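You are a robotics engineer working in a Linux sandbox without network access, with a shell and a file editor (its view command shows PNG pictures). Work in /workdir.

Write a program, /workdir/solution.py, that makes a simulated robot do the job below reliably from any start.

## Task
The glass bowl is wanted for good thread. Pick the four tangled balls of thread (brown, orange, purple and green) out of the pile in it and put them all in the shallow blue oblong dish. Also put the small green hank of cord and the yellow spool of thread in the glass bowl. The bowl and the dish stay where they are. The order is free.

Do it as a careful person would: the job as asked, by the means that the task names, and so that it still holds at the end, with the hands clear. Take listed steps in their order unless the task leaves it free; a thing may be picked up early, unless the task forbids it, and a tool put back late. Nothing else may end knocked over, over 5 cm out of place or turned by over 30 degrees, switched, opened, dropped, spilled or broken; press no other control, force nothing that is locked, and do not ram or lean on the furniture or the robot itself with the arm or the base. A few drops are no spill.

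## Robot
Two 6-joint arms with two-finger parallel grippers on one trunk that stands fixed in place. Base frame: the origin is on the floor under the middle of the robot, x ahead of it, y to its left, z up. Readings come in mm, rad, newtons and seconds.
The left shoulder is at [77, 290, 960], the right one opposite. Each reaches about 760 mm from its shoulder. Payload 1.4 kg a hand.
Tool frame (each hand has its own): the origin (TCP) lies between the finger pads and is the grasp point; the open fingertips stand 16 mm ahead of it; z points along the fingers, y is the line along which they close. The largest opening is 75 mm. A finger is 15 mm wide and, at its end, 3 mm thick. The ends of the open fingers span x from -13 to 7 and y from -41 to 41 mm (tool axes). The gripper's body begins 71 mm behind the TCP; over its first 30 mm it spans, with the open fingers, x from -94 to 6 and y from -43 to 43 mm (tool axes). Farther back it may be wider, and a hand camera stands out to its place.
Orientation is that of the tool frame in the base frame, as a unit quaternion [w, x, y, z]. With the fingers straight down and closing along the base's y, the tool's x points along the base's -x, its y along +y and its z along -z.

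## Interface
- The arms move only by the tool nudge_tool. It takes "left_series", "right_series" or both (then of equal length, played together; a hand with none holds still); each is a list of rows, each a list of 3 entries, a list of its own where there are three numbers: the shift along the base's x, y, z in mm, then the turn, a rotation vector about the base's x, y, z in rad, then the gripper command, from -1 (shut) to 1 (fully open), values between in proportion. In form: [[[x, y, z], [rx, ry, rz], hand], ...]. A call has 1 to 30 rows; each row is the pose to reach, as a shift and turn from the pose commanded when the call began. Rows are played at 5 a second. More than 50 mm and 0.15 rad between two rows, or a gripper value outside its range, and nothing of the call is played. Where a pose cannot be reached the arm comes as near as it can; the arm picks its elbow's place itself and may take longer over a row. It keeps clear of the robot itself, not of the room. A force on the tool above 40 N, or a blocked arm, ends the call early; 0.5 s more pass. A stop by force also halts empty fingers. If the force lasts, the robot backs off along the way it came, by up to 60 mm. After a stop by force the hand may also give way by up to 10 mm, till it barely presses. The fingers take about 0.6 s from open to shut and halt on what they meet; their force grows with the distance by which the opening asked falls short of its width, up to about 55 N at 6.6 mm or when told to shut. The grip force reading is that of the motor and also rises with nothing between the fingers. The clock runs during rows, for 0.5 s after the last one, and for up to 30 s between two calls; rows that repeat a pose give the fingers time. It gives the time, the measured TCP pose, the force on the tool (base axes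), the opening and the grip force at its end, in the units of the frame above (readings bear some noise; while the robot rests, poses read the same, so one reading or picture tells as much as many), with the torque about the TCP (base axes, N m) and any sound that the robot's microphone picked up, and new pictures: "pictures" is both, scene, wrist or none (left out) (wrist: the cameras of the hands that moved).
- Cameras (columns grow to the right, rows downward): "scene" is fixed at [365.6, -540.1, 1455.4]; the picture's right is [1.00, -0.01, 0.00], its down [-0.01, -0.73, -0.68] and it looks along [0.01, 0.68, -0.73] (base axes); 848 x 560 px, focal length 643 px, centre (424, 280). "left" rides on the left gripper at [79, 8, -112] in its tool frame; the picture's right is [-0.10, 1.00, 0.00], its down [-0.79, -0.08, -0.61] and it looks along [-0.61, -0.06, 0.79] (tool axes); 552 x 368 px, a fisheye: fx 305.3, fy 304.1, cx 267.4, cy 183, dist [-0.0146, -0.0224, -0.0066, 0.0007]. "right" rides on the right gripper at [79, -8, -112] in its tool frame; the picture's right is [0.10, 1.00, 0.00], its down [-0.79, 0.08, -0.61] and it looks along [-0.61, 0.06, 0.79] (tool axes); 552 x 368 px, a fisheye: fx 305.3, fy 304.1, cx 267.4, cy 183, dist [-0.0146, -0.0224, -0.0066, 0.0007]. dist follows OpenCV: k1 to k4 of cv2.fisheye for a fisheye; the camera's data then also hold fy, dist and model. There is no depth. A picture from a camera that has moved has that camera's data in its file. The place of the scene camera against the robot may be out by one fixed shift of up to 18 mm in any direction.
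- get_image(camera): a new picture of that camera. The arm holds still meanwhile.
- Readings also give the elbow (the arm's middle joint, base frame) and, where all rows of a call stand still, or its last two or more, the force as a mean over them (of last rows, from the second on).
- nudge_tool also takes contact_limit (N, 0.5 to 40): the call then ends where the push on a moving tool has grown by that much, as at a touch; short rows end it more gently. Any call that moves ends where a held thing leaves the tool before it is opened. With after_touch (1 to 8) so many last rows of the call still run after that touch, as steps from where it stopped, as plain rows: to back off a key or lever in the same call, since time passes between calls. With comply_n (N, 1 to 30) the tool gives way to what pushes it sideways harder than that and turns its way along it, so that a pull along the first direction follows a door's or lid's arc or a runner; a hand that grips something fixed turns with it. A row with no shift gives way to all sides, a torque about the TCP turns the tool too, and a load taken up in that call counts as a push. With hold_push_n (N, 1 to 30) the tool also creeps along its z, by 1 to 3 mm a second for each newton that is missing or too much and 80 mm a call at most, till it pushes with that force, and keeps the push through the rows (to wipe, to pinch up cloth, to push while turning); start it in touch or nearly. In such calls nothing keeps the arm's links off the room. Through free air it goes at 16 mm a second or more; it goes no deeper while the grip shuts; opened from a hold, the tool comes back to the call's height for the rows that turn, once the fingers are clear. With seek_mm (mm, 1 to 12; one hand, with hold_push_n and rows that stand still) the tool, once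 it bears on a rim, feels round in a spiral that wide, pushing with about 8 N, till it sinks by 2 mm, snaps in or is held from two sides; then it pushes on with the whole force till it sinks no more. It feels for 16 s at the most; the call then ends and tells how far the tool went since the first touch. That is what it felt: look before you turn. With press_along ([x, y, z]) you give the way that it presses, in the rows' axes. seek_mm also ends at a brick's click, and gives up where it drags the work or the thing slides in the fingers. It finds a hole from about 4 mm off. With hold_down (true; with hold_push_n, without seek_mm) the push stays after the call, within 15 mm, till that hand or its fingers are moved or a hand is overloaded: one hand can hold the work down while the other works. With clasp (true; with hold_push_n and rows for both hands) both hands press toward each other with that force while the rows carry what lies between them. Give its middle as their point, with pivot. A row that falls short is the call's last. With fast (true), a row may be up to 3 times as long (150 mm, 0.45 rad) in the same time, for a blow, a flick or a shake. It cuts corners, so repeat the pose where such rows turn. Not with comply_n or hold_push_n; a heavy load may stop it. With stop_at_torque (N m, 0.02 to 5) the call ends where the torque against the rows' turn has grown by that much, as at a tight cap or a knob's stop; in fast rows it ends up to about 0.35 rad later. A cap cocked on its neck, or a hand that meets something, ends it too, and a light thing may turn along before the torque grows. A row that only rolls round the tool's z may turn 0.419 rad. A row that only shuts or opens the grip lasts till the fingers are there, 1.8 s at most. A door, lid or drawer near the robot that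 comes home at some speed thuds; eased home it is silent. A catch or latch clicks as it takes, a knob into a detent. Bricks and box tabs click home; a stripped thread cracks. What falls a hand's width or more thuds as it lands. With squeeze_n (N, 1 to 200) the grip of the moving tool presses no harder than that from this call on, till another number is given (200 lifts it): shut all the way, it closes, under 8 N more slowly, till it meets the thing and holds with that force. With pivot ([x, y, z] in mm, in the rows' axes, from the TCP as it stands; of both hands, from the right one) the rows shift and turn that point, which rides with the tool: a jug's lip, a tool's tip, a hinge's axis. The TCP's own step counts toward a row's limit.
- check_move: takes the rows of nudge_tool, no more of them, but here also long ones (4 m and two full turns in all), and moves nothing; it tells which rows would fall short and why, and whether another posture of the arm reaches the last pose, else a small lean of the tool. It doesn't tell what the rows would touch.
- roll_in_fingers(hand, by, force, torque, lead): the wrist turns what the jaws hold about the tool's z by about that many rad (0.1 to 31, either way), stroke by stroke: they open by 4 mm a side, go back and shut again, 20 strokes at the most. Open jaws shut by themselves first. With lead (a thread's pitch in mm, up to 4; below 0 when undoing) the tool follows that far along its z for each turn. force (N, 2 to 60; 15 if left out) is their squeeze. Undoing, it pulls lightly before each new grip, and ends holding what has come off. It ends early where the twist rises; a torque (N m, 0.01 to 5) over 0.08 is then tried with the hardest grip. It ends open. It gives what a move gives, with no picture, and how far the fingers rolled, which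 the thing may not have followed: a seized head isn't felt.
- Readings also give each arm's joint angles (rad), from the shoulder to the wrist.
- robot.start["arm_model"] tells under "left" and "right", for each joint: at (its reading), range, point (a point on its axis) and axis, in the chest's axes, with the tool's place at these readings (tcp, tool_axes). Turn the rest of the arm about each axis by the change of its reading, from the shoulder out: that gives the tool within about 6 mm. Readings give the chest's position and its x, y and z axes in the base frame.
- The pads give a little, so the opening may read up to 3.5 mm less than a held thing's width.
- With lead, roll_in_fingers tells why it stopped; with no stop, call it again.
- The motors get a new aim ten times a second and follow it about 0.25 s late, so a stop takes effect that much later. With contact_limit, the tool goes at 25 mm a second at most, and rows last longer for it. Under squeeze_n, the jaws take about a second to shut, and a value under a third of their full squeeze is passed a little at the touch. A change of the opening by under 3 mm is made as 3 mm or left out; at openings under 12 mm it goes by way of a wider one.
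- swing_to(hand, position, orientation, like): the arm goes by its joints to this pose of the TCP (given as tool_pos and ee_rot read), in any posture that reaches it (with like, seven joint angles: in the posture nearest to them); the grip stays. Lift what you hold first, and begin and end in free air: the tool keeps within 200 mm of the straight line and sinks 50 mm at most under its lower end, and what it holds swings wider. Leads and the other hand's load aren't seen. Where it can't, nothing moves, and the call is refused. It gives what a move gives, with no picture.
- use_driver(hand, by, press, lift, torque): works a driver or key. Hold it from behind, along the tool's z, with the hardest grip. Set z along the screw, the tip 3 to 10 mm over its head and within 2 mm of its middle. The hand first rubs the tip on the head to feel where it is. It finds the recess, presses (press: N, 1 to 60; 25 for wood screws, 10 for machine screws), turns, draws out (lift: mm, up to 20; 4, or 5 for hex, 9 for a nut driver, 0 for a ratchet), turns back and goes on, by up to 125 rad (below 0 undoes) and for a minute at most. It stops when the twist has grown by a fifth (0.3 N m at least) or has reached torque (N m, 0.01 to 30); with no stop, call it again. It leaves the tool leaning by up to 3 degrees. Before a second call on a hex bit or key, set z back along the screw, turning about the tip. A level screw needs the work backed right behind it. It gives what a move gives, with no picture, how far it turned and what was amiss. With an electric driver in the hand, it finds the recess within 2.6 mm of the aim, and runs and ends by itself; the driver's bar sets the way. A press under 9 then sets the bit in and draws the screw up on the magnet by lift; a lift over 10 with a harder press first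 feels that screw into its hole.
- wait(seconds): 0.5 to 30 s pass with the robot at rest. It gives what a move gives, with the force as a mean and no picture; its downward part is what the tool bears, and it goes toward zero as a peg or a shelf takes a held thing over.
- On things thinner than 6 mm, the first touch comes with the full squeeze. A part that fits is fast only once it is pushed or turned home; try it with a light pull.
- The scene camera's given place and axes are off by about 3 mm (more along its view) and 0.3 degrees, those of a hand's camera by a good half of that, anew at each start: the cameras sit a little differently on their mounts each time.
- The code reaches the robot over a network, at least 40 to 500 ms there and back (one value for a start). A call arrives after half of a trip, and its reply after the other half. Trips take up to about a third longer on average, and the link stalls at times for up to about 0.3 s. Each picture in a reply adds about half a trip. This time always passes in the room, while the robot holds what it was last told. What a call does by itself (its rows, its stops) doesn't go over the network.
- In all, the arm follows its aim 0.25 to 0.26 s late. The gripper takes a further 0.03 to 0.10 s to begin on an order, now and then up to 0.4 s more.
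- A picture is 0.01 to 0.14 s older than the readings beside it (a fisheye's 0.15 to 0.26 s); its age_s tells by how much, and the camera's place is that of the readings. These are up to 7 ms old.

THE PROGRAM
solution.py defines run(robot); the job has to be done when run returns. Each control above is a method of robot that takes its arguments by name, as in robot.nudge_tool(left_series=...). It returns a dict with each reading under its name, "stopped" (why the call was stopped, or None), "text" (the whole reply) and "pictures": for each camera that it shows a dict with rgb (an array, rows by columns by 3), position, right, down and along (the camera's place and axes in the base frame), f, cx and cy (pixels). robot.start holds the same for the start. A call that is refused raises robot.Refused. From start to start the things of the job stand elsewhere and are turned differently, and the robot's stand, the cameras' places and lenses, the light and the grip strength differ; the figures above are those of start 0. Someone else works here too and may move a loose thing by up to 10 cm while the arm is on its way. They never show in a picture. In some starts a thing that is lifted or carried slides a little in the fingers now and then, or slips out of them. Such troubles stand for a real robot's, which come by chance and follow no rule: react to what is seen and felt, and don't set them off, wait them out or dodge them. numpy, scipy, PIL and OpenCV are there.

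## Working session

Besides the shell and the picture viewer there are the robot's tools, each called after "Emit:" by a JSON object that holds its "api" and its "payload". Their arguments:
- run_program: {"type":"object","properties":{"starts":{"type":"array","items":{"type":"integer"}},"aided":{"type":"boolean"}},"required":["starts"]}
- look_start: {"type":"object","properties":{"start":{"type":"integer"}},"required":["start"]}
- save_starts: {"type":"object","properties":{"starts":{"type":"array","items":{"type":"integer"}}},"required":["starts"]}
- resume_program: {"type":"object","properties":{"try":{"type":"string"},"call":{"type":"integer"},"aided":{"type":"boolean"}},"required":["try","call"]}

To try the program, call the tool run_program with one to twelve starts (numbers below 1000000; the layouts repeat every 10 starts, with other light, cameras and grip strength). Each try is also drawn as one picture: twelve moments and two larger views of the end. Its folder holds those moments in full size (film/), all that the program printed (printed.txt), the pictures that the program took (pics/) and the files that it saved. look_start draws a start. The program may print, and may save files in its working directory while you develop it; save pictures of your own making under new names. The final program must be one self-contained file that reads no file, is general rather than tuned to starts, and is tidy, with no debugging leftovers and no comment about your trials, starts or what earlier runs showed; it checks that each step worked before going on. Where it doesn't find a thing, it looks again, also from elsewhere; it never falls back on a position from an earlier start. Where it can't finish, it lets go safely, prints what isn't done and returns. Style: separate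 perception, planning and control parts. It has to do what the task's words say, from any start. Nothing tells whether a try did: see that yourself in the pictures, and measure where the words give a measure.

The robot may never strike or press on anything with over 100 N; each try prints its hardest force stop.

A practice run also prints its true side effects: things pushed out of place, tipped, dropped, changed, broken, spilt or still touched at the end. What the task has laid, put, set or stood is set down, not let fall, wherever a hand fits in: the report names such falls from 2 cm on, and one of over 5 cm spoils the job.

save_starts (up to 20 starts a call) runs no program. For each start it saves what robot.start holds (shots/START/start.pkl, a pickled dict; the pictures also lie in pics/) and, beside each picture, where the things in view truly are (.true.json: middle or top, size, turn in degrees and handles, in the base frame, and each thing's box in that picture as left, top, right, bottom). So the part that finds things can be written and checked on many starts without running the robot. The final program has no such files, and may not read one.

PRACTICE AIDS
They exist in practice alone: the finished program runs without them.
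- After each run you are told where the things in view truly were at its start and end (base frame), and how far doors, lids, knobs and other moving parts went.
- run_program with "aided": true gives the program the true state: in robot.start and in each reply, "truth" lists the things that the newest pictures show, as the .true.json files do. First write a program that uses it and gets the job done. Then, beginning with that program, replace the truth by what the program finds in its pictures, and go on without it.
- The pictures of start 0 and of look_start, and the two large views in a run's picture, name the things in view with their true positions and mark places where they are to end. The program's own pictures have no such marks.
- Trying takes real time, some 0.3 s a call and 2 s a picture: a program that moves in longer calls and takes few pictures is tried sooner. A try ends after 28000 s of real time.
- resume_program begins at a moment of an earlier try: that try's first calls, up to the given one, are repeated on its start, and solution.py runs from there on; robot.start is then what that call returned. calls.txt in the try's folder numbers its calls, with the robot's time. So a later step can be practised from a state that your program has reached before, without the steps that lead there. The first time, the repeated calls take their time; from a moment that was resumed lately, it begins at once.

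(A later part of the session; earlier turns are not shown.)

```bash
cd /workdir; cat src/c_things.py
```

```text
# ----------------------------------------------------------------------------------------------------------------------
# Perception: the things
# ----------------------------------------------------------------------------------------------------------------------

BALL_COLOURS = ("brown", "orange", "purple", "green")
LOOSE_COLOURS = BALL_COLOURS + ("teal", "yellow")


def rings(radii, heights, count=24):
    angles = np.linspace(0, 2 * np.pi, count, endpoint=False)
    return np.array([[r * np.cos(a), r * np.sin(a), z] for r, z in zip(radii, heights) for a in angles])


def spheroid(radius, half_length):
    latitudes = np.linspace(-np.pi / 2, np.pi / 2, 11)
    return rings(radius * np.cos(latitudes), half_length * np.sin(latitudes), 16)


def lying(yaw):
    """Axes whose z is level and has this heading."""
    return turn_about("z", yaw) @ turn_about("y", np.pi / 2)


def freedoms(shifts, turns, shift_axes, turn_axes):
    """The ways in which a pose may be off, as rows (shift, rotation vector), from the doubts along and about axes."""
    rows = linalg.block_diag((shift_axes * shifts).T, (turn_axes * turns).T)
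    return rows[rows.any(1)]


class Evidence:
    """What a view says for (1) and against (-1) a colour, pixel by pixel; 0 where something else may be in front."""

    def __init__(self, view, colour, gap_px):
        disc = cv2.getStructuringElement(cv2.MORPH_ELLIPSE, (2 * gap_px + 1,) * 2)
        own = cv2.morphologyEx(colour_map(view, colour) * view.free, cv2.MORPH_CLOSE, disc)
        loose = np.maximum(colour_map(view, *LOOSE_COLOURS), colour_map(view, colour))
        against = (1 - np.maximum(own, cv2.morphologyEx(loose, cv2.MORPH_CLOSE, disc))) * view.free
        against *= 1 - 0.6 * colour_map(view, "murky", "black")  # may be its own shade
        self.view = view
        self.image = np.dstack([own - against, own + against])
        self.sums = np.cumsum(self.image, 1) - self.image / 2

    @classmethod
    def of(cls, view, colour, gap, distance):
        """The evidence after gaps of so many mm in the colour of a thing at this distance are closed."""
        return cls._kept(view, colour, int(np.clip(round(gap / 2 * view.focal[0] / distance), 0, 16)))

    @classmethod
    @lru_cache(maxsize=20)
    def _kept(cls, view, colour, gap_px):
        return cls(view, colour, gap_px)

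    def within(self, points):
        """Over the convex outline of these points: the evidence's sum, the pixels that tell, and all pixels."""
        hull = cv2.convexHull(self.view.project(points).astype(np.float32))
        corners = hull[:, 0]
        edges = np.roll(corners, -1, 0) - corners
        top, bottom = np.clip([corners[:, 1].min(), corners[:, 1].max()], 0, len(self.sums) - 1)
        rows = top + (bottom - top) * (np.arange(48)[:, None] + 0.5) / 48
        crossings = corners[:, 0] + (rows - corners[:, 1]) * edges[:, 0] / np.where(edges[:, 1] == 0, 1, edges[:, 1])
        left = crossings[:, edges[:, 1] < 0].max(1, initial=0)
        right = crossings[:, edges[:, 1] > 0].min(1, initial=self.sums.shape[1] - 1)
        ends = np.float32([np.minimum(left, right), right]).clip(0)
        sums = cv2.remap(self.sums, ends, np.float32([rows[:, 0]] * 2), cv2.INTER_LINEAR).mean(1)
        return np.append((sums[1] - sums[0]) * (bottom - top), cv2.contourArea(hull))


class Solid:
    """Something of a known convex shape and colour. It is found by laying its outline over pictures."""
    LEAST_SUPPORT = 0.1
    gap = 5.0  # the widest gap in its colour

    def __init__(self, name, colour, surface, radius):
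        self.name, self.colour, self.surface, self.radius = name, colour, surface, radius
        self.pose = None

    def tally(self, view, pose, near):
        evidence = Evidence.of(view, self.colour, self.gap, length(near - view.pose.place))
        return evidence.within(pose.to_base(self.surface))

    def agreement(self, view, pose):
        """How well a view bears a pose out, from -1 to 1, and the share of the outline that it has a say on."""
        if view.pose.to_own(pose.place)[2] < 30:
            return 0.0, 0.0
        total, telling, area = self.tally(view, pose, pose.place)
        return total / max(telling, 1.0), telling / max(area, 1.0)

    def support(self, views, pose):
        """The agreement of all views together, which is less if they show little of the place."""
        agreement, shown = np.transpose([self.agreement(view, pose) for view in views])
        return agreement @ shown / (shown.sum() + 0.3)

    def fit(self, views, guess, ways):
        """The pose that the views bear out best, off a guess in the given ways."""
        views = [view for view in views if self.agreement(view, guess)[1] > 0.05]
        weights = [(0.5 if view.tool is None else 1.0) / self.tally(view, guess, guess.place)[2] for view in views]
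        steps = 1 / np.maximum(length(ways / [5, 5, 5, 0.2, 0.2, 0.2]), 1)

        def cost(values):
            pose = guess.corrected(values @ ways)
            found = sum(weight * self.tally(view, pose, guess.place)[0] for view, weight in zip(views, weights))
            return 0.035 * values @ values - found * self.radius / 17.5

        best = np.zeros(len(ways))
        for size in (1.0, -0.4):
            options = {"initial_simplex": np.vstack([best, best + size * np.diag(steps)]), "xatol": 0.02, "fatol": 1e-3}
            best = optimize.minimize(cost, best, method="Nelder-Mead", options=options).x
        return guess.corrected(best @ ways)

    def likely_places(self, views, heights, count, allowed=True):
        """Where on the desk, at any of these heights, the views agree on a patch of its colour and size."""
        plan = Plan.of_desk(3.0)
        images = [Evidence.of(view, self.colour, self.gap, view.pose.place[2] - heights[0] + 50).image for view in views]
        scores = []
        for height in heights:
            total = sum(view.sample(image, plan.points(height)) for view, image in zip(views, images))
            inner, outer = (cv2.GaussianBlur(total, (0, 0), share * self.radius / plan.step) for share in (0.5, 1.3))
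            scores.append((inner - 0.5 * outer).sum(-1) / (inner[..., 1] + 0.5))
        best, levels = np.max(scores, 0) * allowed, np.argmax(scores, 0)
        places = []
        for _ in range(count):
            cell = np.unravel_index(best.argmax(), best.shape)
            if best[cell] > 0.1:
                places.append(np.append(plan.xy[cell], heights[levels[cell]]))
                best[length(plan.xy - plan.xy[cell]) < 2 * self.radius] = 0
        return places

    def best_of(self, views, poses):
        """The pose with the most support, or None if none has enough."""
        supports = [self.support(views, pose) for pose in poses]
        return poses[np.argmax(supports)] if max(supports, default=-1) >= self.LEAST_SUPPORT else None


class Loose(Solid):
    """A thing to be moved. It is round about its own z."""
    turn_doubt = 0.0  # of that axis, at a rough guess
    fussiness = 0.0  # how much it matters that the fingers close square to that axis
    squeeze = 15.0  # newtons

    def __init__(self, name, colour, surface, radius):
        super().__init__(name, colour, surface, radius)
        self.last_pose = None  # while it is not found, the hands keep clear of where it was
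        self.tried = []  # the tool's axes at each try to grip it

    def attitudes(self):
        """Groups of ways in which it may rest."""
        return [[np.eye(3)]]

    def turn_doubts(self, axes):
        return [self.turn_doubt, self.turn_doubt, 0.0]

    def unrest(self, axes):
        """A cost of setting it down with these axes."""
        return np.zeros(axes.shape[:-2])

    def grip_point(self):
        return self.pose.place

    def depth(self, axes):
        """How far its lowest point lies under its middle."""
        return -(axes[..., 2, :] @ self.surface.T).min(-1)

    def top(self, plan):
        """The height of its upper side over each cell of a plan; -inf beside it."""
        pose, heights = self.pose or self.last_pose, np.full(plan.shape, -np.inf)
        if pose is not None:
            near = length(plan.xy - pose.place[:2]) < length(self.surface).max() + 1
            faces = ConvexHull(pose.to_base(self.surface)).equations
            upward = faces[:, 2] >= 0
            levels = -(plan.xy[near] @ faces[:, :2].T + faces[:, 3]) / (faces[:, 2] + np.where(upward, 1e-6, -1e-6))
            upper, lower = levels[:, upward].min(1), levels[:, ~upward].max(1)
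            heights[near] = np.where(upper >= lower, upper, -np.inf)
        return heights

    def search(self, views, desk_height, allowed, taken):
        """Find it anywhere on the desk but at places taken by others; its pose is None if the views do not show it."""
        places = self.likely_places(views, desk_height + np.arange(12.0, 65.0, 8.0), 3, allowed)
        poses = []
        for place in places + ([] if self.pose is None else [self.pose.place]):
            for group in self.attitudes():
                guess = max((Pose(place, axes) for axes in group), key=lambda pose: self.support(views, pose))
                pose = self.fit(views, guess, freedoms([20, 20, 20], self.turn_doubts(guess.axes), np.eye(3), guess.axes))
                clear = all(length(pose.place - other) > 18 for other in taken)
                if clear and -9 < pose.place[2] - self.depth(pose.axes) - desk_height < 60:
                    poses.append(pose)
        self.last_pose = self.pose or self.last_pose
        self.pose = self.best_of(views, [pose for pose in poses if self._stands_out(views, pose)])

    def _stands_out(self, views, pose):
        """Whether at least two views show its colour at this pose, with other colours round it."""
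        witnesses = 0
        for view in views:
            if np.prod(self.agreement(view, pose)) > 0.1:
                evidence = Evidence.of(view, self.colour, self.gap, length(pose.place - view.pose.place))
                inner, outer = (evidence.within(pose.to_base(self.surface + by * unit(self.surface))) for by in (0, 14))
                witnesses += (outer - inner)[0] < -0.45 * (outer - inner)[1]
        return witnesses >= 2

    def follow(self, view):
        """Update its place from one more picture. Tells whether that shows it about where it was."""
        turns = 0.4 * np.array(self.turn_doubts(self.pose.axes))
        pose = self.fit([view], self.pose, freedoms([10, 10, 0], turns, np.eye(3), self.pose.axes))
        if self.support([view], pose) < self.LEAST_SUPPORT or length(pose.place - self.pose.place) > 14:
            return False
        self.pose = pose
        return True

    def in_fingers(self, view, hold):
        """Its pose in the tool's frame, from a picture of that hand and a guess; None if it is not between the fingers."""
        tool = view.tool.corrected(view.error)
        turns = [0.0, 0.25, 0.0] if self.fussiness else [0.0] * 3
        pose = self.fit([view], tool.carry(hold), freedoms([6, 1, 5], turns, tool.axes, tool.axes))
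        return tool.relate(pose) if self.support([view], pose) >= self.LEAST_SUPPORT else None


class Ball(Loose):
    squeeze = 8.0

    def __init__(self, colour):
        super().__init__(f"{colour} ball", colour, spheroid(18.5, 18.5), 17.5)


class Hank(Loose):
    gap = 12.0
    turn_doubt = 0.35
    fussiness = 6.0

    def __init__(self):
        super().__init__("hank", "teal", spheroid(13.0, 24.0), 14.0)

    def attitudes(self):
        return [lying(np.radians(np.arange(0, 180, 20)))]

    def unrest(self, axes):
        return (axes[..., 2, 2] / 0.5) ** 2


class Spool(Loose):
    HALF_LENGTH = 27.5
    gap = 4.0
    turn_doubt = 0.25
    fussiness = 150.0

    def __init__(self):
        super().__init__("spool", "yellow", rings([13.7, 13.7], [-self.HALF_LENGTH, self.HALF_LENGTH]), 14.0)

    def attitudes(self):
        return [[np.eye(3)], lying(np.radians(np.arange(0, 180, 15)))]

    def turn_doubts(self, axes):
        return [0.0] * 3 if abs(axes[2, 2]) > 0.99 else super().turn_doubts(axes)

    def unrest(self, axes):
        rise = np.minimum(axes[..., 2, 2] ** 2, 1)
        return np.minimum((1 - rise) / 0.07 ** 2, 10 + rise / 0.2 ** 2)

    def grip_point(self):
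        return self.pose.place + 10 * self.pose.axes[2, 2] * self.pose.axes[:, 2]

    def tally(self, view, pose, near):
        """Its side is yellow, and the end that faces the camera is white."""
        distance = length(near - view.pose.place)
        yellow, white = Evidence.of(view, self.colour, self.gap, distance), Evidence.of(view, "white", 8.0, distance)
        thread = pose.to_base(self.surface * [0.92, 0.92, 0.96])
        facing = self.surface[:, 2] * pose.to_own(view.pose.place)[2] > self.HALF_LENGTH ** 2
        if not facing.any():
            return yellow.within(thread)
        return (yellow.within(thread) - yellow.within(thread[facing])
                + white.within(pose.to_base(self.surface[facing])) * [0.5, 0.5, 1.0])


class Slab(Solid):
    """A flat oblong thing. Its frame lies on the desk under its middle, with x along its length."""
    LEAST_SUPPORT = 0.35
    WAYS = freedoms([20, 20, 0], [0, 0, 0.2], np.eye(3), np.eye(3))

    def __init__(self, name, colour, half_size, rounding, heights):
        self.half_size, self.height = np.array(half_size), heights[-1]
        straight = np.append(self.half_size - rounding, 0)
        corners = rings([rounding] * len(heights), heights, 16) + 1e-6
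        sides = grid(spread(1, 0.25), [-1, 1], heights)
        surface = [corners + np.sign(corners) * straight, sides * [straight[0], half_size[1], 1],
                   sides[:, [1, 0, 2]] * [half_size[0], straight[1], 1]]
        super().__init__(name, colour, np.vstack(surface), half_size[1])

    def inside_by(self, points):
        """How far points lie inside its outline, seen from above."""
        return (self.half_size - np.abs((points[..., :2] - self.pose.place[:2]) @ self.pose.axes[:2, :2])).min(-1)

    def search(self, views, desk_height):
        guesses = [Pose(place - self.height * UP, turn_about("z", yaw))
                   for place in self.likely_places(views, [desk_height + self.height], 2) for yaw in np.radians([0, 45, 90, 135])]
        self.pose = self.best_of(views, [self.fit(views, guess, self.WAYS) for guess in guesses])

    def follow(self, views):
        """Update its pose. Tells whether the views show it about where it was."""
        pose = self.fit(views, self.pose, 0.2 * self.WAYS)
        if self.support(views, pose) < self.LEAST_SUPPORT or length(pose.place - self.pose.place) > 14:
            return False
        self.pose = pose
        return True


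class LaptopLid(Slab):
    gap = 12.0

    def __init__(self):
        super().__init__("laptop", "gaudy", (169.0, 119.0), 2.0, (28.5,))

    def top(self, plan):
        return np.where(self.inside_by(plan.xy) > -4, self.pose.place[2] + self.height, -np.inf)


class Dish(Slab):
    FLOOR, WALL = 4.0, 6.0

    def __init__(self):
        super().__init__("dish", "blue", (100.0, 50.0), 12.0, (0.0, 15.0))

    def top(self, plan):
        inside = self.inside_by(plan.xy)
        return self.pose.place[2] + np.select([inside > self.WALL, inside > -1], [self.FLOOR, self.height], -np.inf)

    def holds(self, thing):
        return self.inside_by(thing.pose.place) > 12 and thing.pose.place[2] - self.pose.place[2] < 40

    def spots(self):
        """Places on its floor for a thing, each with a cost: the middle of each quarter leaves room for four."""
        own = grid(spread(65, 13), spread(20, 10), [self.FLOOR])
        return self.pose.to_base(own), (length(np.abs(own[:, :2]) - [39, 20]) / 8) ** 2


class Bowl:
    """The glass bowl. It shows only as a haze, which ends at its rim. Its frame lies on the desk under its middle."""
    name = "bowl"
    RIM, HEIGHT, FLOOR = 74.0, 52.0, 7.0
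    INSIDE = ((38.0, 46.0, 54.0, 64.0, 71.0), (FLOOR, 11.0, 18.0, 32.0, HEIGHT))  # radii and heights
    LEAST_SUPPORT = 0.2

    def __init__(self):
        self.pose = None

    def _rim_response(self, view, plan, desk_height):
        """For each place of a plan, how well the haze steps up into a circle about it, and the share of that in view."""
        points = plan.points(desk_height + self.HEIGHT)
        free = np.float32(ndimage.minimum_filter(view.sample(view.free, points), 5) * (view.coarseness(points) < 2.5))
        roots = np.sqrt(white_balanced(view.rgb))
        haze = view.sample(roots.min(-1) - 0.6 * roots.max(-1), points)
        slope = ndimage.gaussian_filter(haze, 1.0, order=(1, 0)) + 1j * ndimage.gaussian_filter(haze, 1.0, order=(0, 1))
        gentle = free * 0.6 * np.abs(slope) / (0.3 ** 2 + np.abs(slope) ** 2)
        offsets = Plan.around((0, 0), 80, plan.step).xy
        ring = np.exp(-0.5 * ((length(offsets) - self.RIM) / 1.5) ** 2)
        inward = np.arctan2(-offsets[..., 1], -offsets[..., 0])

        def round_ring(image, weights):
            return cv2.filter2D(np.float32(image), -1, weights * ring / ring.sum(), borderType=cv2.BORDER_CONSTANT)

        response = sum(round_ring(gentle * wave(order * np.angle(slope)), wave(order * inward))
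                       for order in (1, 2, 3, 4) for wave in (np.cos, np.sin))
        return response / 4, round_ring(free, 1.0)

    def _best(self, views, desk_height, allowed):
        plan = Plan.of_desk(2.0)
        response, shown = np.sum([self._rim_response(view, plan, desk_height) for view in views], 0)
        support = response / (shown + 0.2 + 0.1 * len(views)) * allowed(plan.xy)
        cell = np.unravel_index(support.argmax(), support.shape)
        if support[cell] < self.LEAST_SUPPORT:
            return None
        weights = np.maximum(support - 0.7 * support[cell], 0) * (length(plan.xy - plan.xy[cell]) < 5)
        return Pose(np.append(plan.places(ndimage.center_of_mass(weights)), desk_height), np.eye(3))

    def search(self, views, desk_height):
        self.pose = self._best(views, desk_height, lambda places: True)

    def follow(self, views):
        pose = self._best(views, self.pose.place[2], lambda places: self.inside_by(places) > self.RIM - 14)
        self.pose = pose or self.pose
        return pose is not None

    def inside_by(self, points):
        return self.RIM - length(points[..., :2] - self.pose.place[:2])

    def top(self, plan):
        radius = self.RIM - self.inside_by(plan.xy)
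        return np.where(radius < self.RIM + 2, self.pose.place[2] + np.interp(radius, *self.INSIDE), -np.inf)

    def holds(self, thing):
        return self.inside_by(thing.pose.place) > 18 and thing.pose.place[2] - self.pose.place[2] < self.HEIGHT + 15

    def spots(self):
        """Places on its floor for a thing, each with a cost: half way out leaves room for a second thing."""
        own = np.vstack([rings([12, 18, 23], [self.FLOOR] * 3, 16), [0, 0, self.FLOOR]])
        return self.pose.to_base(own), ((length(own[:, :2]) - 19) / 7) ** 2


class World:
    """What is known of the desk and of the things on it."""
    CORD_HEIGHT, MOUSE_HEIGHT = 7.0, 35.0

    def __init__(self):
        self.map = None
        self.bowl, self.dish, self.laptop = Bowl(), Dish(), LaptopLid()
        self.balls = [Ball(colour) for colour in BALL_COLOURS]
        self.hank, self.spool = Hank(), Spool()
        self.loose = self.balls + [self.hank, self.spool]
        self.plan = Plan.of_desk(1.5)
        self.clutter = np.zeros(self.plan.shape)

    def home_of(self, thing):
        return self.dish if thing in self.balls else self.bowl

    def is_home(self, thing):
        home = self.home_of(thing)
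        return thing.pose is not None and home.pose is not None and home.holds(thing)

    @staticmethod
    def lies_on(upper, lower):
        offset = upper.pose.place - lower.pose.place
        return length(offset[:2]) < 31 and offset[2] > 16

    def locate_all(self, views):
        """Find everything anew in these views, which show the desk as it is now."""
        for slab in (self.laptop, self.dish):
            if slab.pose is None or not slab.follow(views):
                slab.search(views, self.map.height)
        self.bowl.search(views, self.map.height)
        off_lid = True if self.laptop.pose is None else self.laptop.inside_by(Plan.of_desk(3.0).xy) < 0
        taken = []
        for thing in reversed(self.loose):  # the brown ball, which is the hardest to tell, comes last
            thing.search(views, self.map.height, off_lid, taken)
            taken += [] if thing.pose is None else [thing.pose.place]
        black = self._black(views)
        wide = cv2.morphologyEx(np.uint8(black), cv2.MORPH_OPEN, cv2.getStructuringElement(cv2.MORPH_ELLIPSE, (21, 21)))
        self.clutter = np.maximum(self.CORD_HEIGHT * black, self.MOUSE_HEIGHT * wide)

    def find_again(self, container, views):
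        """Look for a container all over the desk; what lay in it is taken to have gone along."""
        before, content = container.pose, [thing for thing in self.loose if thing.pose is not None and container.holds(thing)]
        container.search(views, self.map.height)
        container.pose = container.pose or before
        for thing in content:
            thing.pose = thing.pose.shifted(container.pose.place - before.place)

    def look_closer(self, thing, view):
        """Update a thing and what lies about it from a close picture. Raises a Setback if the thing is not there."""
        if not thing.follow(view):
            raise Setback(f"the {thing.name} is not where it was")
        for other in self.loose:
            if other is not thing and other.pose is not None and length(other.pose.place - thing.pose.place) < 70:
                if other.agreement(view, other.pose)[1] > 0.8:
                    other.follow(view)
        near = length(self.plan.xy - thing.pose.place[:2]) < 60
        self.clutter = np.maximum(self.clutter, self.CORD_HEIGHT * (self._black([view]) & near))

    def _black(self, views):
        """Where the desk is black in most views: if thin, that is a cord; if wide, it may be a mouse."""
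        points = self.plan.points(self.map.height + 3)
        black = sum(view.sample(colour_map(view, "black") * view.free, points) for view in views)
        black = black / (sum(view.sample(view.free, points) for view in views) + 0.4) > 0.35
        for container in (self.bowl, self.dish):
            if container.pose is not None:
                black &= container.inside_by(self.plan.xy) < 0
        return black

    def heights(self, without=None):
        """The height of the top of everything over each cell of the plan."""
        tops = [thing.top(self.plan) for thing in [self.laptop, self.dish, self.bowl] + self.loose if thing is not without]
        return np.max(tops + [self.map.height + self.clutter], 0)
```

```bash
cd /workdir; cat src/d_plan.py
```

```text
# ----------------------------------------------------------------------------------------------------------------------
# Planning
# ----------------------------------------------------------------------------------------------------------------------

YAWS = np.radians(np.arange(0, 360, 10))
LEANS = np.radians(spread(45, 7.5))  # about the line along which the fingers close
SLOPES = np.radians(spread(18, 6))  # of that line
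HAND_ATTITUDES = (turn_about("z", YAWS)[:, None, None] @ turn_about("x", SLOPES)[:, None] @ turn_about("y", LEANS)
                  @ Kinematics.POINTING_DOWN).reshape(len(YAWS), -1, 3, 3)
BULK = np.vstack([BODY_CORNERS, CAMERA_IN_TOOL + grid([-10, 20], [-22, 22], [-22, 6])])
FINGER_LEVELS = (np.array([16.0, 11.0]), np.array([5.0, -1, -8, -15, -22, -29, -36, -44, -53]))  # tips, the rest
PAD_MIDDLE = -3.0  # along the tool's x
FREE_AIR = 120.0  # with its tool this high over the desk, an empty hand clears everything on it
GIVE = 3.0  # a soft arm that comes down this much too far does no harm


class Terrain:
    """A height map. The hands come straight down on it and leave straight up, so only their lowest poses need checks."""
    MARGINS = np.array([0.0, 1.5, 3.0, 4.5, 6.0, 9.0, 13.5])

    def __init__(self, plan, heights):
        self.plan = plan
        discs = [np.uint8(length(Plan.around((0, 0), margin, plan.step).xy) <= margin + 0.1) for margin in self.MARGINS]
        self.widened = np.dstack([cv2.dilate(np.float32(np.maximum(heights, 0)), disc) for disc in discs])

    def _under(self, points):
        cells = np.clip(np.rint(self.plan.cells(points)).astype(int), 0, np.array(self.plan.shape) - 1)
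        return self.widened[cells[..., 0], cells[..., 1]]

    def clearance(self, points):
        """The least distance of each set of points from the terrain, up to the widest margin; below 0 inside it."""
        above = np.float32(points[..., 2:]) - self._under(points)
        beside = np.hypot(np.float32(self.MARGINS[1:] - 0.75), np.maximum(above[..., 1:], 0)).min(-1)
        return np.minimum(np.minimum(beside, above[..., 0]), self.MARGINS[-1]).min(-1)

    def lift(self, points):
        """How far points must be raised to pass over the terrain, give or take the widest margin."""
        return (self._under(points)[..., -1] - points[..., 2]).max()


def crowding(clearance):
    """A cost that is slight from about 8 mm of clearance on, and high at a touch."""
    return 10 * np.exp(-np.maximum(clearance, 0) / 3) - np.minimum(clearance, 0)


def hand_points(opening):
    return np.vstack([finger_points(opening, np.concatenate(FINGER_LEVELS), 3).reshape(-1, 3), BULK])


def hand_crowding(terrain, tools, openings):
    """The crowding of the hand at each of the tool poses, with its fingers at each of the openings in turn."""
    tips, rest = (np.vstack([finger_points(opening, levels, 3).reshape(-1, 3) for opening in openings])
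                  for levels in FINGER_LEVELS)
    tools = tools.shifted(GIVE * UP)
    return sum(crowding(terrain.clearance(tools.to_base(points))) for points in (tips, rest, BULK))


def posture_cost(arm, tools):
    """A cost that is least for a hand that points down and is well within reach."""
    leeway = arm.leeway(tools)
    tilt, slope = np.arccos(np.clip(-tools.axes[..., 2, 2], -1, 1)), np.arcsin(tools.axes[..., 2, 1])
    return np.where(leeway > 4, 10 * np.exp(-np.maximum(leeway, 0) / 10), np.inf) + (tilt / 0.5) ** 2 + (slope / 0.25) ** 2


def attitude_costs(arm, place):
    return posture_cost(arm, Pose(np.broadcast_to(place, HAND_ATTITUDES.shape[:2] + (3,)), HAND_ATTITUDES))


def turning_cost(arm, axes):
    return 0.5 * length(turn_vector(axes @ arm.pose.axes.T))


def shortlist(costs, per_yaw):
    """The cheapest attitudes of each yaw, as an index into HAND_ATTITUDES."""
    yaws, others = np.repeat(np.arange(len(costs)), per_yaw), np.argsort(costs, 1)[:, :per_yaw].ravel()
    good = costs[yaws, others] < costs.min() + 12
    return yaws[good], others[good]


@dataclass
class Step:
    """A pose in which an arm grips a thing or lets it go, with the opening for going there or away."""
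    cost: float
    arm: "Arm"
    thing: Loose
    tool: Pose
    opening: float


def cheapest(steps):
    return min((step for step in steps if step is not None and np.isfinite(step.cost)), key=lambda step: step.cost, default=None)


def plan_grip(world, arm, thing, stay=False):
    """The best grip on a thing from which the same arm can also set it down; with stay, near the hand's attitude."""
    home = world.home_of(thing)
    at_home = attitude_costs(arm, home.pose.place + (home.FLOOR + thing.depth(thing.pose.axes)) * UP)
    point = thing.grip_point()
    costs = (attitude_costs(arm, point) + (at_home.min(0) if thing.fussiness else at_home.min())
             + thing.fussiness * (HAND_ATTITUDES[..., 1] @ thing.pose.axes[:, 2]) ** 2
             + stay * turning_cost(arm, HAND_ATTITUDES))
    for axes in thing.tried:
        costs += 4 * np.exp(-(length(turn_vector(HAND_ATTITUDES @ axes.T)) / 0.4) ** 2)
    chosen = shortlist(costs, 5)
    if len(chosen[0]) == 0:
        return None
    which, depth, aside = grid(np.arange(len(chosen[0])), [-3, 1, 4, 7, 10], [-3, 0, 3]).T
    axes, costs = HAND_ATTITUDES[chosen][which.astype(int)], costs[chosen][which.astype(int)]
    in_tool = np.column_stack([np.full(len(axes), PAD_MIDDLE), aside, depth])
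    tools = Pose(point - np.einsum("nij,nj->ni", axes, in_tool), axes)
    costs = costs + (depth / 4) ** 2 + (aside / 5) ** 2
    widths = 5 * np.round(np.ptp(axes[..., 1] @ thing.pose.axes @ thing.surface.T, axis=1) / 5)
    others, itself = Terrain(world.plan, world.heights(without=thing)), Terrain(world.plan, thing.top(world.plan))
    steps = []
    for width in np.unique(widths):
        some = tools[widths == width]
        for opening in np.unique(np.minimum(width + np.array([12, 20, 30]), WIDEST_OPENING)):
            total = (costs[widths == width] + hand_crowding(others, some, [opening, (opening + width) / 2 - 3, width - 6])
                     + 0.6 * crowding(itself.clearance(some.to_base(hand_points(opening)))))
            steps.append(Step(total.min(), arm, thing, some[total.argmin()], opening))
    return cheapest(steps)


def plan_release(world, arm, thing, hold, opening, spots, spot_costs):
    """The best pose in which to set a thing down on one of some spots; hold is its pose in the tool's frame."""
    middle = spots.mean(0) + thing.radius * UP
    costs = attitude_costs(arm, middle) + thing.unrest(HAND_ATTITUDES @ hold.axes) + turning_cost(arm, HAND_ATTITUDES)
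    chosen = shortlist(costs, 3)
    if len(chosen[0]) == 0:
        return None
    which, spot = grid(np.arange(len(chosen[0])), np.arange(len(spots))).astype(int).T
    axes = HAND_ATTITUDES[chosen][which]
    own_axes = axes @ hold.axes
    resting = Pose(spots[spot] + (thing.depth(own_axes) + 1.0)[:, None] * UP, own_axes)
    tools = Pose(resting.place - axes @ hold.place, axes)
    terrain = Terrain(world.plan, world.heights(without=thing))
    outline = resting.shifted(6 * UP).to_base(thing.surface[::3] if len(thing.surface) > 60 else thing.surface)
    total = (posture_cost(arm, tools) + thing.unrest(own_axes) + turning_cost(arm, axes) + spot_costs[spot]
             + hand_crowding(terrain, tools, [opening]) + 2 * crowding(terrain.clearance(outline)))
    return cheapest([Step(total.min(), arm, thing, tools[total.argmin()], opening)])


def carrying_height(world, arm, thing, hold, start, goal):
    """The height of the tool at which the hand and what it holds clear everything between two poses."""
    way = arm.kinematics.pose(arm.way(arm.as_read(start), arm.as_read(goal), 8.0))
    way = way.corrected(arm.error.at(arm.reading))
    way.place[:, 2] = 0
    points = np.vstack([hand_points(arm.opening), hold.to_base(thing.surface)])
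    return Terrain(world.plan, world.heights(without=thing)).lift(way.to_base(points)) + 18


def viewing_pose(arm, place, distance, roll):
    """A tool pose from which the hand's camera sees a place at this distance, a little over the fingertips."""
    kinematics = arm.kinematics
    axes = kinematics.tool_axes(kinematics.heading_to(place), np.radians(np.arange(0, 50, 2.5)), 0.0, roll)
    tools = Pose(place - axes @ (CAMERA_IN_TOOL + distance * np.array([-np.sin(0.36), 0, np.cos(0.36)])), axes)
    tools.place[:, 2] = np.maximum(tools.place[:, 2], place[2] + FREE_AIR)
    return tools[np.argmax(np.minimum(arm.leeway(tools), 20))]


def backed_off(tool, desk_height):
    """The pose in free air from which the hand points at the place where it is in the given pose."""
    return tool.shifted(tool.axes[:, 2] * (desk_height + FREE_AIR - tool.place[2]) / tool.axes[2, 2])
```

```bash
cd /workdir; cat src/e_control.py
```

```text
# ----------------------------------------------------------------------------------------------------------------------
# Control
# ----------------------------------------------------------------------------------------------------------------------

class Setback(Exception):
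    """A step did not work; the job looks again and decides what to do next."""


class Link:
    """The robot, with its newest readings."""

    def __init__(self, robot):
        self.robot = robot
        self.readings = dict(robot.start)

    def call(self, control, **arguments):
        try:
            reply = getattr(self.robot, control)(**arguments)
        except self.robot.Refused as refusal:
            raise Setback(f"{control} was refused: {refusal}") from refusal
        self.readings.update(reply)
        return reply

    def picture(self, camera):
        return self.call("get_image", camera=camera)["pictures"][camera]


class Arm:
    """One arm. Its moves take poses as they truly are; it turns them into readings and makes up for its friction."""
    FRICTION_LAG = np.radians([0.16, 0.92, 0.5, 0.36, 0.2, 0.15])  # a joint comes to rest this far behind its command
    MOST_ROWS = 30

    def __init__(self, link, side):
        self.link, self.side = link, side
        self.kinematics = Kinematics(link.robot.start, side)
        self.error = HandError(self.kinematics)
        self.lead = np.zeros(6)  # of the commanded angles over the read ones
        self.grip_command = 1.0

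    @property
    def reading(self):
        w, x, y, z = self.link.readings[f"{self.side}_ee_rot"]
        return Pose(np.array(self.link.readings[f"{self.side}_tool_pos"], float),
                    Rotation.from_quat([x, y, z, w]).as_matrix())

    @property
    def pose(self):
        return self.reading.corrected(self.error.at(self.reading))

    @property
    def opening(self):
        return self.link.readings[f"{self.side}_opening"]

    @property
    def limbs(self):
        """The true places of the shoulder, the elbow and the wrist."""
        return np.array([[*self.kinematics.base, self.kinematics.shoulder[1]], self.link.readings[f"{self.side}_elbow"],
                         self.pose.to_base(self.kinematics.wrist_in_tool)])

    def as_read(self, poses):
        """What the readings would be at true poses; for a stack of them, with the error of a typical one."""
        typical = poses
        if poses.place.ndim > 1:
            middle = poses.place.reshape(-1, 3).mean(0)
            typical = Pose(middle, self.kinematics.tool_axes(self.kinematics.heading_to(middle), 0.45, 0.0, 0.0))
        error = self.error.at(typical.corrected(-self.error.at(typical)))
        return Pose(poses.place - error[:3], turn(-error[3:]) @ poses.axes)

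    def leeway(self, poses):
        return self.kinematics.leeway(self.as_read(poses))

    def way(self, start, goal, stride):
        """Angles, row by row, between two read poses: on a straight line if the arm can, else at the line's height."""
        kinematics = self.kinematics
        first, last = kinematics.solve(start)[0], kinematics.solve(goal)[0]
        count = int(np.ceil(max(length(goal.place - start.place) / stride, np.abs(last - first)[3:].sum() / 0.11, 1)))
        shares = np.linspace(0, 1, count + 1)[1:, None]
        swept = kinematics.pose(first + shares * (last - first))
        line = Pose(start.place + shares * (goal.place - start.place), swept.axes)
        if kinematics.leeway(line).min() < min(8.0, kinematics.leeway(start), kinematics.leeway(goal)) - 1:
            line.place[:, :2] = swept.place[:, :2]
        return kinematics.solve(line)[0]

    def move(self, *goals, stride=25.0, opening=None):
        """Go through true poses and come to rest at the last. Raises a Setback if the arm is stopped on the way."""
        if opening is not None:
            self.grip_command = 2 * opening / WIDEST_OPENING - 1
        poses = [self.reading] + [self.as_read(goal) for goal in goals]
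        path = np.vstack([self.way(start, goal, stride) for start, goal in zip(poses, poses[1:])])
        before_last = path[-2] if len(path) > 1 else self.kinematics.solve(self.reading)[0]
        path = np.vstack([path[:-1], 0.3 * before_last + 0.7 * path[-1], path[-1], path[-1], path[-1]])
        while len(path):
            path = path[self._play(path):]

    def rise_to(self, height):
        for _ in range(2):
            if self.pose.place[2] < height - 8:
                self.move(self.pose.at_height(height), stride=15.0)

    def come_down_to(self, goal):
        """From a little over a pose, get in line with it and sink to it."""
        for _ in range(2):
            if length((self.pose.place - goal.place)[:2]) > 2.5:
                self.move(goal.at_height(max(self.pose.place[2] - 5, goal.place[2] + 10)), stride=8.0)
        self.move(goal, stride=7.0)
        if self.pose.place[2] - goal.place[2] > 2.5:
            self.move(goal, stride=7.0)
        if length(self.pose.place - goal.place) > 9:
            raise Setback(f"the {self.side} hand did not get to its place")

    def _play(self, path):
        """Play as many rows of the path as one call takes, and tell how many those were."""
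        before = self.kinematics.solve(self.reading)[0]
        origin = last = self.kinematics.pose(before + self.lead)
        commanded, lead, rows, played = before + self.lead, self.lead, [], 0
        for angles in path:
            lead = np.clip(lead + 6 * (angles - before), -self.FRICTION_LAG, self.FRICTION_LAG)
            aim = self.kinematics.pose(angles + lead)
            rotation = turn_vector(aim.axes @ last.axes.T)
            parts = int(max(length(aim.place - last.place) / 45, length(rotation) / 0.145)) + 1
            if len(rows) + parts > self.MOST_ROWS and rows:
                break
            for share in np.arange(1, parts + 1) / parts:
                shift = last.place + share * (aim.place - last.place) - origin.place
                rows.append([shift.tolist(), turn_vector(turn(share * rotation) @ last.axes @ origin.axes.T).tolist(),
                             self.grip_command])
            commanded, before, last, played = angles + lead, angles, aim, played + 1
        reply = self.link.call("nudge_tool", **{f"{self.side}_series": rows})
        if reply["stopped"]:
            self.lead = np.zeros(6)
            raise Setback(f"the {self.side} arm was stopped: {reply['stopped']}")
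        self.lead = np.clip(commanded - self.kinematics.solve(self.reading)[0], -self.FRICTION_LAG, self.FRICTION_LAG)
        return played

    def set_fingers(self, opening, squeeze=None):
        """Open or shut the fingers. The lead is taken out of the command first, or the hand would creep meanwhile."""
        angles = self.kinematics.solve(self.reading)[0]
        origin, here = self.kinematics.pose(angles + self.lead), self.kinematics.pose(angles)
        at_rest = [(here.place - origin.place).tolist(), turn_vector(here.axes @ origin.axes.T).tolist()]
        before, self.grip_command, self.lead = self.grip_command, 2 * opening / WIDEST_OPENING - 1, np.zeros(6)
        rows = [at_rest + [before]] + 3 * [at_rest + [self.grip_command]]
        self.link.call("nudge_tool", **{f"{self.side}_series": rows}, **({} if squeeze is None else {"squeeze_n": squeeze}))
```

```bash
cd /workdir; cat src/f_job.py
```

```text
# ----------------------------------------------------------------------------------------------------------------------
# The job
# ----------------------------------------------------------------------------------------------------------------------

# For each arm, the looks that cover its half of the desk: x and y of the place, distance, and the hand's roll.
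SURVEY = {"right": ((490, -150, 290, 0.0), (510, -10, 270, -1.2), (510, -100, 260, 0.9)),
          "left": ((490, 190, 290, 0.0), (530, 150, 270, 1.05), (510, 100, 260, -1.05))}
SHUT_ON_NOTHING = 7.0  # an opening under this holds none of the things
MOST_TRIES, MOST_SURVEYS_IN_A_ROW, MOST_ROUNDS = 6, 4, 70


@dataclass
class Load:
    """A thing in a hand: the grip that took it, and its pose in the tool's frame."""
    grip: Step
    hold: Pose
    setbacks: int = 0


class Job:
    def __init__(self, robot):
        self.link = Link(robot)
        self.arms = {side: Arm(self.link, side) for side in SIDES}
        self.world = World()
        self.arms_out = set(self.arms.values())
        self.load = None
        self.surveys_in_a_row = 0  # since a hand last went for something
        self.unsure = True  # of where things are

    @property
    def desk_height(self):
        return USUAL_DESK_HEIGHT if self.world.map is None else self.world.map.height

    # Moving and looking

    def park(self, arm):
        if arm in self.arms_out:
            arm.rise_to(self.desk_height + FREE_AIR)
            place = np.array([230.0, np.copysign(310.0, arm.kinematics.base[1]), 1000.0])
            arm.move(Pose(place, arm.kinematics.tool_axes(0.0, 0.05, 0.0, 0.0)), stride=35.0, opening=WIDEST_OPENING)
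            self.arms_out.remove(arm)

    def park_all(self, but=None):
        for arm in self.arms.values():
            if arm is not but:
                self.park(arm)

    def travel(self, arm, goal, opening=WIDEST_OPENING):
        """Take an empty hand through free air to a pose there, with the other arm out of the way."""
        self.park_all(but=arm)
        self.arms_out.add(arm)
        arm.rise_to(self.desk_height + FREE_AIR)
        arm.move(goal, stride=30.0, opening=opening)

    def hand_view(self, arm):
        view = View(self.link.picture(arm.side), arm.reading)
        view.block_gripper(arm.reading, arm.opening, 4)
        view.correct(arm.error.at(arm.reading))
        return view

    def register(self, arm, view):
        """Find a hand's picture in the map of the desk, and learn from that where the hand truly is."""
        if self.world.map.register(view, pose_spread(6, 1.5) if len(arm.error.angles) else pose_spread(12, 3.5)):
            arm.error.learn(view.tool, view.error)

    def look(self, arm):
        view = self.hand_view(arm)
        self.register(arm, view)
        return view

    def scene_view(self):
        view = View(self.link.picture("scene"))
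        if self.world.map is not None:
            view.correct(self.world.map.scene.error)
        for arm in self.arms.values():
            shoulder, elbow, wrist = arm.limbs
            for ends in ((shoulder, elbow), (elbow, wrist), (wrist, arm.pose.to_base(CAMERA_IN_TOOL))):
                view.block_link(*ends, 45.0)
            view.block_gripper(arm.pose, arm.opening, 4)
        return view

    def survey(self):
        """Look the desk over with all cameras, from other places if it is done again, and find everything anew."""
        self.park_all()
        scene = self.scene_view()
        vary = np.sin(np.array([4.0, 4.6, 0.8, 2.2]) * self.surveys_in_a_row) * [35, 45, 20, 0.3]
        self.surveys_in_a_row += 1
        looks = []
        for side, arm in self.arms.items():
            for x, y, distance, roll in SURVEY[side] + vary:
                self.travel(arm, viewing_pose(arm, np.array([x, y, self.desk_height]), distance, roll))
                looks.append((arm, self.hand_view(arm) if self.world.map is None else self.look(arm)))
        views = self.build_map(scene, looks) if self.world.map is None else [view for _, view in looks]
        self.world.locate_all([scene] + views)
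        self.unsure = False

    def build_map(self, scene, looks):
        """Map the print on the desk from the first pictures; give those of the hands that found their place in it."""
        desk, placed = DeskMap(scene, USUAL_DESK_HEIGHT), []
        for _ in range(2):
            new = [(arm, view) for arm, view in looks
                   if (arm, view) not in placed and desk.register(view, pose_spread(12, 3.5))]
            placed += new
            if new:
                desk.extend([view for _, view in placed])
        if len({arm for arm, _ in placed}) < len(self.arms):
            raise Setback("the print on the desk was not recognised")
        self.world.map = desk
        for arm, view in placed:
            arm.error.learn(view.tool, view.error)
        return [view for _, view in placed]

    # Deciding

    def next_grip(self):
        """The grip to make next: on the balls, top down, before anything else goes into the bowl; None if there is none."""
        world = self.world
        if None in (world.bowl.pose, world.dish.pose, world.laptop.pose):
            return None
        waiting = [thing for thing in world.loose
                   if thing.pose is not None and not world.is_home(thing) and len(thing.tried) < MOST_TRIES]
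        on_top = [thing for thing in waiting if not any(world.lies_on(other, thing) for other in waiting)]
        ball_missing = any(ball.pose is None for ball in world.balls) and self.surveys_in_a_row < 2
        for group in (world.balls,) if ball_missing else (world.balls, [world.hank], [world.spool]):
            grips = [plan_grip(world, arm, thing) for thing in group if thing in on_top for arm in self.arms.values()]
            grips = [replace(grip, cost=grip.cost - 2 * (grip.arm in self.arms_out)) for grip in grips if grip]
            if cheapest(grips):
                return cheapest(grips)
        return None

    # Picking up and setting down

    def pick_up(self, grip):
        world, arm, thing = self.world, grip.arm, grip.thing
        self.surveys_in_a_row = 0
        self.travel(arm, backed_off(grip.tool, self.desk_height), grip.opening)
        world.look_closer(thing, self.look(arm))
        grip = plan_grip(world, arm, thing, stay=True) or grip
        thing.tried.append(grip.tool.axes)
        arm.move(grip.tool.at_height(arm.pose.place[2] - 10), grip.tool.shifted(25 * UP), stride=15.0, opening=grip.opening)

        aimed_at = thing.pose.place
        if not thing.follow(self.look(arm)) or length(thing.pose.place - aimed_at) > 11:
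            raise Setback(f"the {thing.name} is not under the fingers")
        shift, across = thing.pose.place - aimed_at, unit(grip.tool.axes[:, 1] * [1, 1, 0])
        shift = (shift + across * (across @ shift)) / 2  # one picture tells more across its view than along it
        thing.pose.place = aimed_at + shift
        grip.tool = grip.tool.shifted(shift)
        arm.come_down_to(grip.tool)
        arm.set_fingers(0.0, thing.squeeze)
        if arm.opening < SHUT_ON_NOTHING:
            arm.set_fingers(grip.opening)
            raise Setback(f"the fingers did not get the {thing.name}")
        hold = arm.pose.relate(thing.pose)
        self.load = Load(grip, Pose(hold.place * [1, 0, 1], hold.axes))

    def set_down(self):
        world, load = self.world, self.load
        arm, thing = load.grip.arm, load.grip.thing
        home = world.home_of(thing)
        release = self.carry_over(home)
        for _ in range(3):
            views = [self.look(arm), self.scene_view()]
            load.hold = thing.in_fingers(views[0], load.hold) or load.hold
            if home.follow(views):
                break
            world.find_again(home, views)
            release = self.carry_over(home)
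        else:
            raise Setback(f"the {home.name} is not where it was")
        release = self.plan_release(*home.spots())
        arm.move(release.tool.at_height(max(arm.pose.place[2], release.tool.place[2] + 16)),
                 release.tool.shifted(16 * UP), stride=12.0)
        self.let_go(release)
        arm.rise_to(self.desk_height + FREE_AIR - 30)
        arm.move(backed_off(release.tool, self.desk_height))
        view = self.look(arm)
        if thing.follow(view) and world.is_home(thing):
            return
        if thing.in_fingers(view, load.hold):
            arm.set_fingers(0.0, thing.squeeze)
            self.load = load
        raise Setback(f"the {thing.name} is not where it was set down")

    def plan_release(self, spots, costs):
        grip, hold = self.load.grip, self.load.hold
        width = max(grip.arm.opening, np.ptp(hold.to_base(grip.thing.surface)[:, 1]))
        opening = min(width + 13 + 6 * self.load.setbacks, WIDEST_OPENING)
        release = plan_release(self.world, grip.arm, grip.thing, hold, opening, spots, costs)
        if release is None:
            raise Setback(f"there is no way to set the {grip.thing.name} down")
        return release

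    def carry(self, release):
        arm = release.arm
        height = carrying_height(self.world, arm, release.thing, self.load.hold, arm.pose, release.tool)
        height = max(height, release.tool.place[2] + 25)
        arm.rise_to(height)
        self.check_hold()
        arm.move(release.tool.at_height(height), stride=18.0)
        self.check_hold()

    def check_hold(self):
        if self.load.grip.arm.opening < SHUT_ON_NOTHING:
            raise Setback(f"the {self.load.grip.thing.name} has slipped out")

    def carry_over(self, home):
        release = self.plan_release(*home.spots())
        self.carry(release)
        return release

    def let_go(self, release):
        release.arm.come_down_to(release.tool)
        self.check_hold()
        release.thing.pose = release.arm.pose.carry(self.load.hold)
        release.arm.set_fingers(release.opening)
        self.load = None

    def put_back(self):
        """Set what the hand holds down where it was picked up, or failing that straight under the hand."""
        grip = self.load.grip
        try:
            self.carry(grip)
            grip.arm.move(grip.tool.shifted(16 * UP), stride=12.0)
            self.let_go(grip)
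        except Setback as setback:
            print(f"Could not put the {grip.thing.name} back: {setback}")
            grip.arm.set_fingers(grip.opening)
            self.load = None
        self.unsure = True

    # The whole

    def recover(self, setback):
        print(f"Setback: {setback}")
        if self.load is not None and self.load.grip.arm.opening < SHUT_ON_NOTHING:
            self.load = None
        if self.load is None:
            self.unsure = True
        else:
            self.load.setbacks += 1

    def undone(self):
        return [thing for thing in self.world.loose if not self.world.is_home(thing)]

    def advance(self):
        """Take the next step. Tells whether there may be more to do."""
        if self.load is not None:
            self.set_down() if self.load.setbacks < 3 else self.put_back()
            return True
        grip = None if self.unsure else self.next_grip()
        if grip is not None:
            self.pick_up(grip)
        elif self.surveys_in_a_row == 0 or (self.undone() or self.unsure) and self.surveys_in_a_row < MOST_SURVEYS_IN_A_ROW:
            self.survey()
        else:
            return False
        return True

    def run(self):
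        for _ in range(MOST_ROUNDS):
            try:
                if not self.advance():
                    break
            except Setback as setback:
                self.recover(setback)
        if self.load is not None:
            self.put_back()
        try:
            self.park_all()
        except Setback as setback:
            print(f"Not done: the hands are not parked, {setback}")
        for thing in self.undone():
            print(f"Not done: the {thing.name} " + ("was not found" if thing.pose is None
                                                    else f"is not in the {self.world.home_of(thing).name}"))
        if not self.undone():
            print("Done: the four balls are in the dish; the hank and the spool are in the bowl.")


def run(robot):
    Job(robot).run()
```

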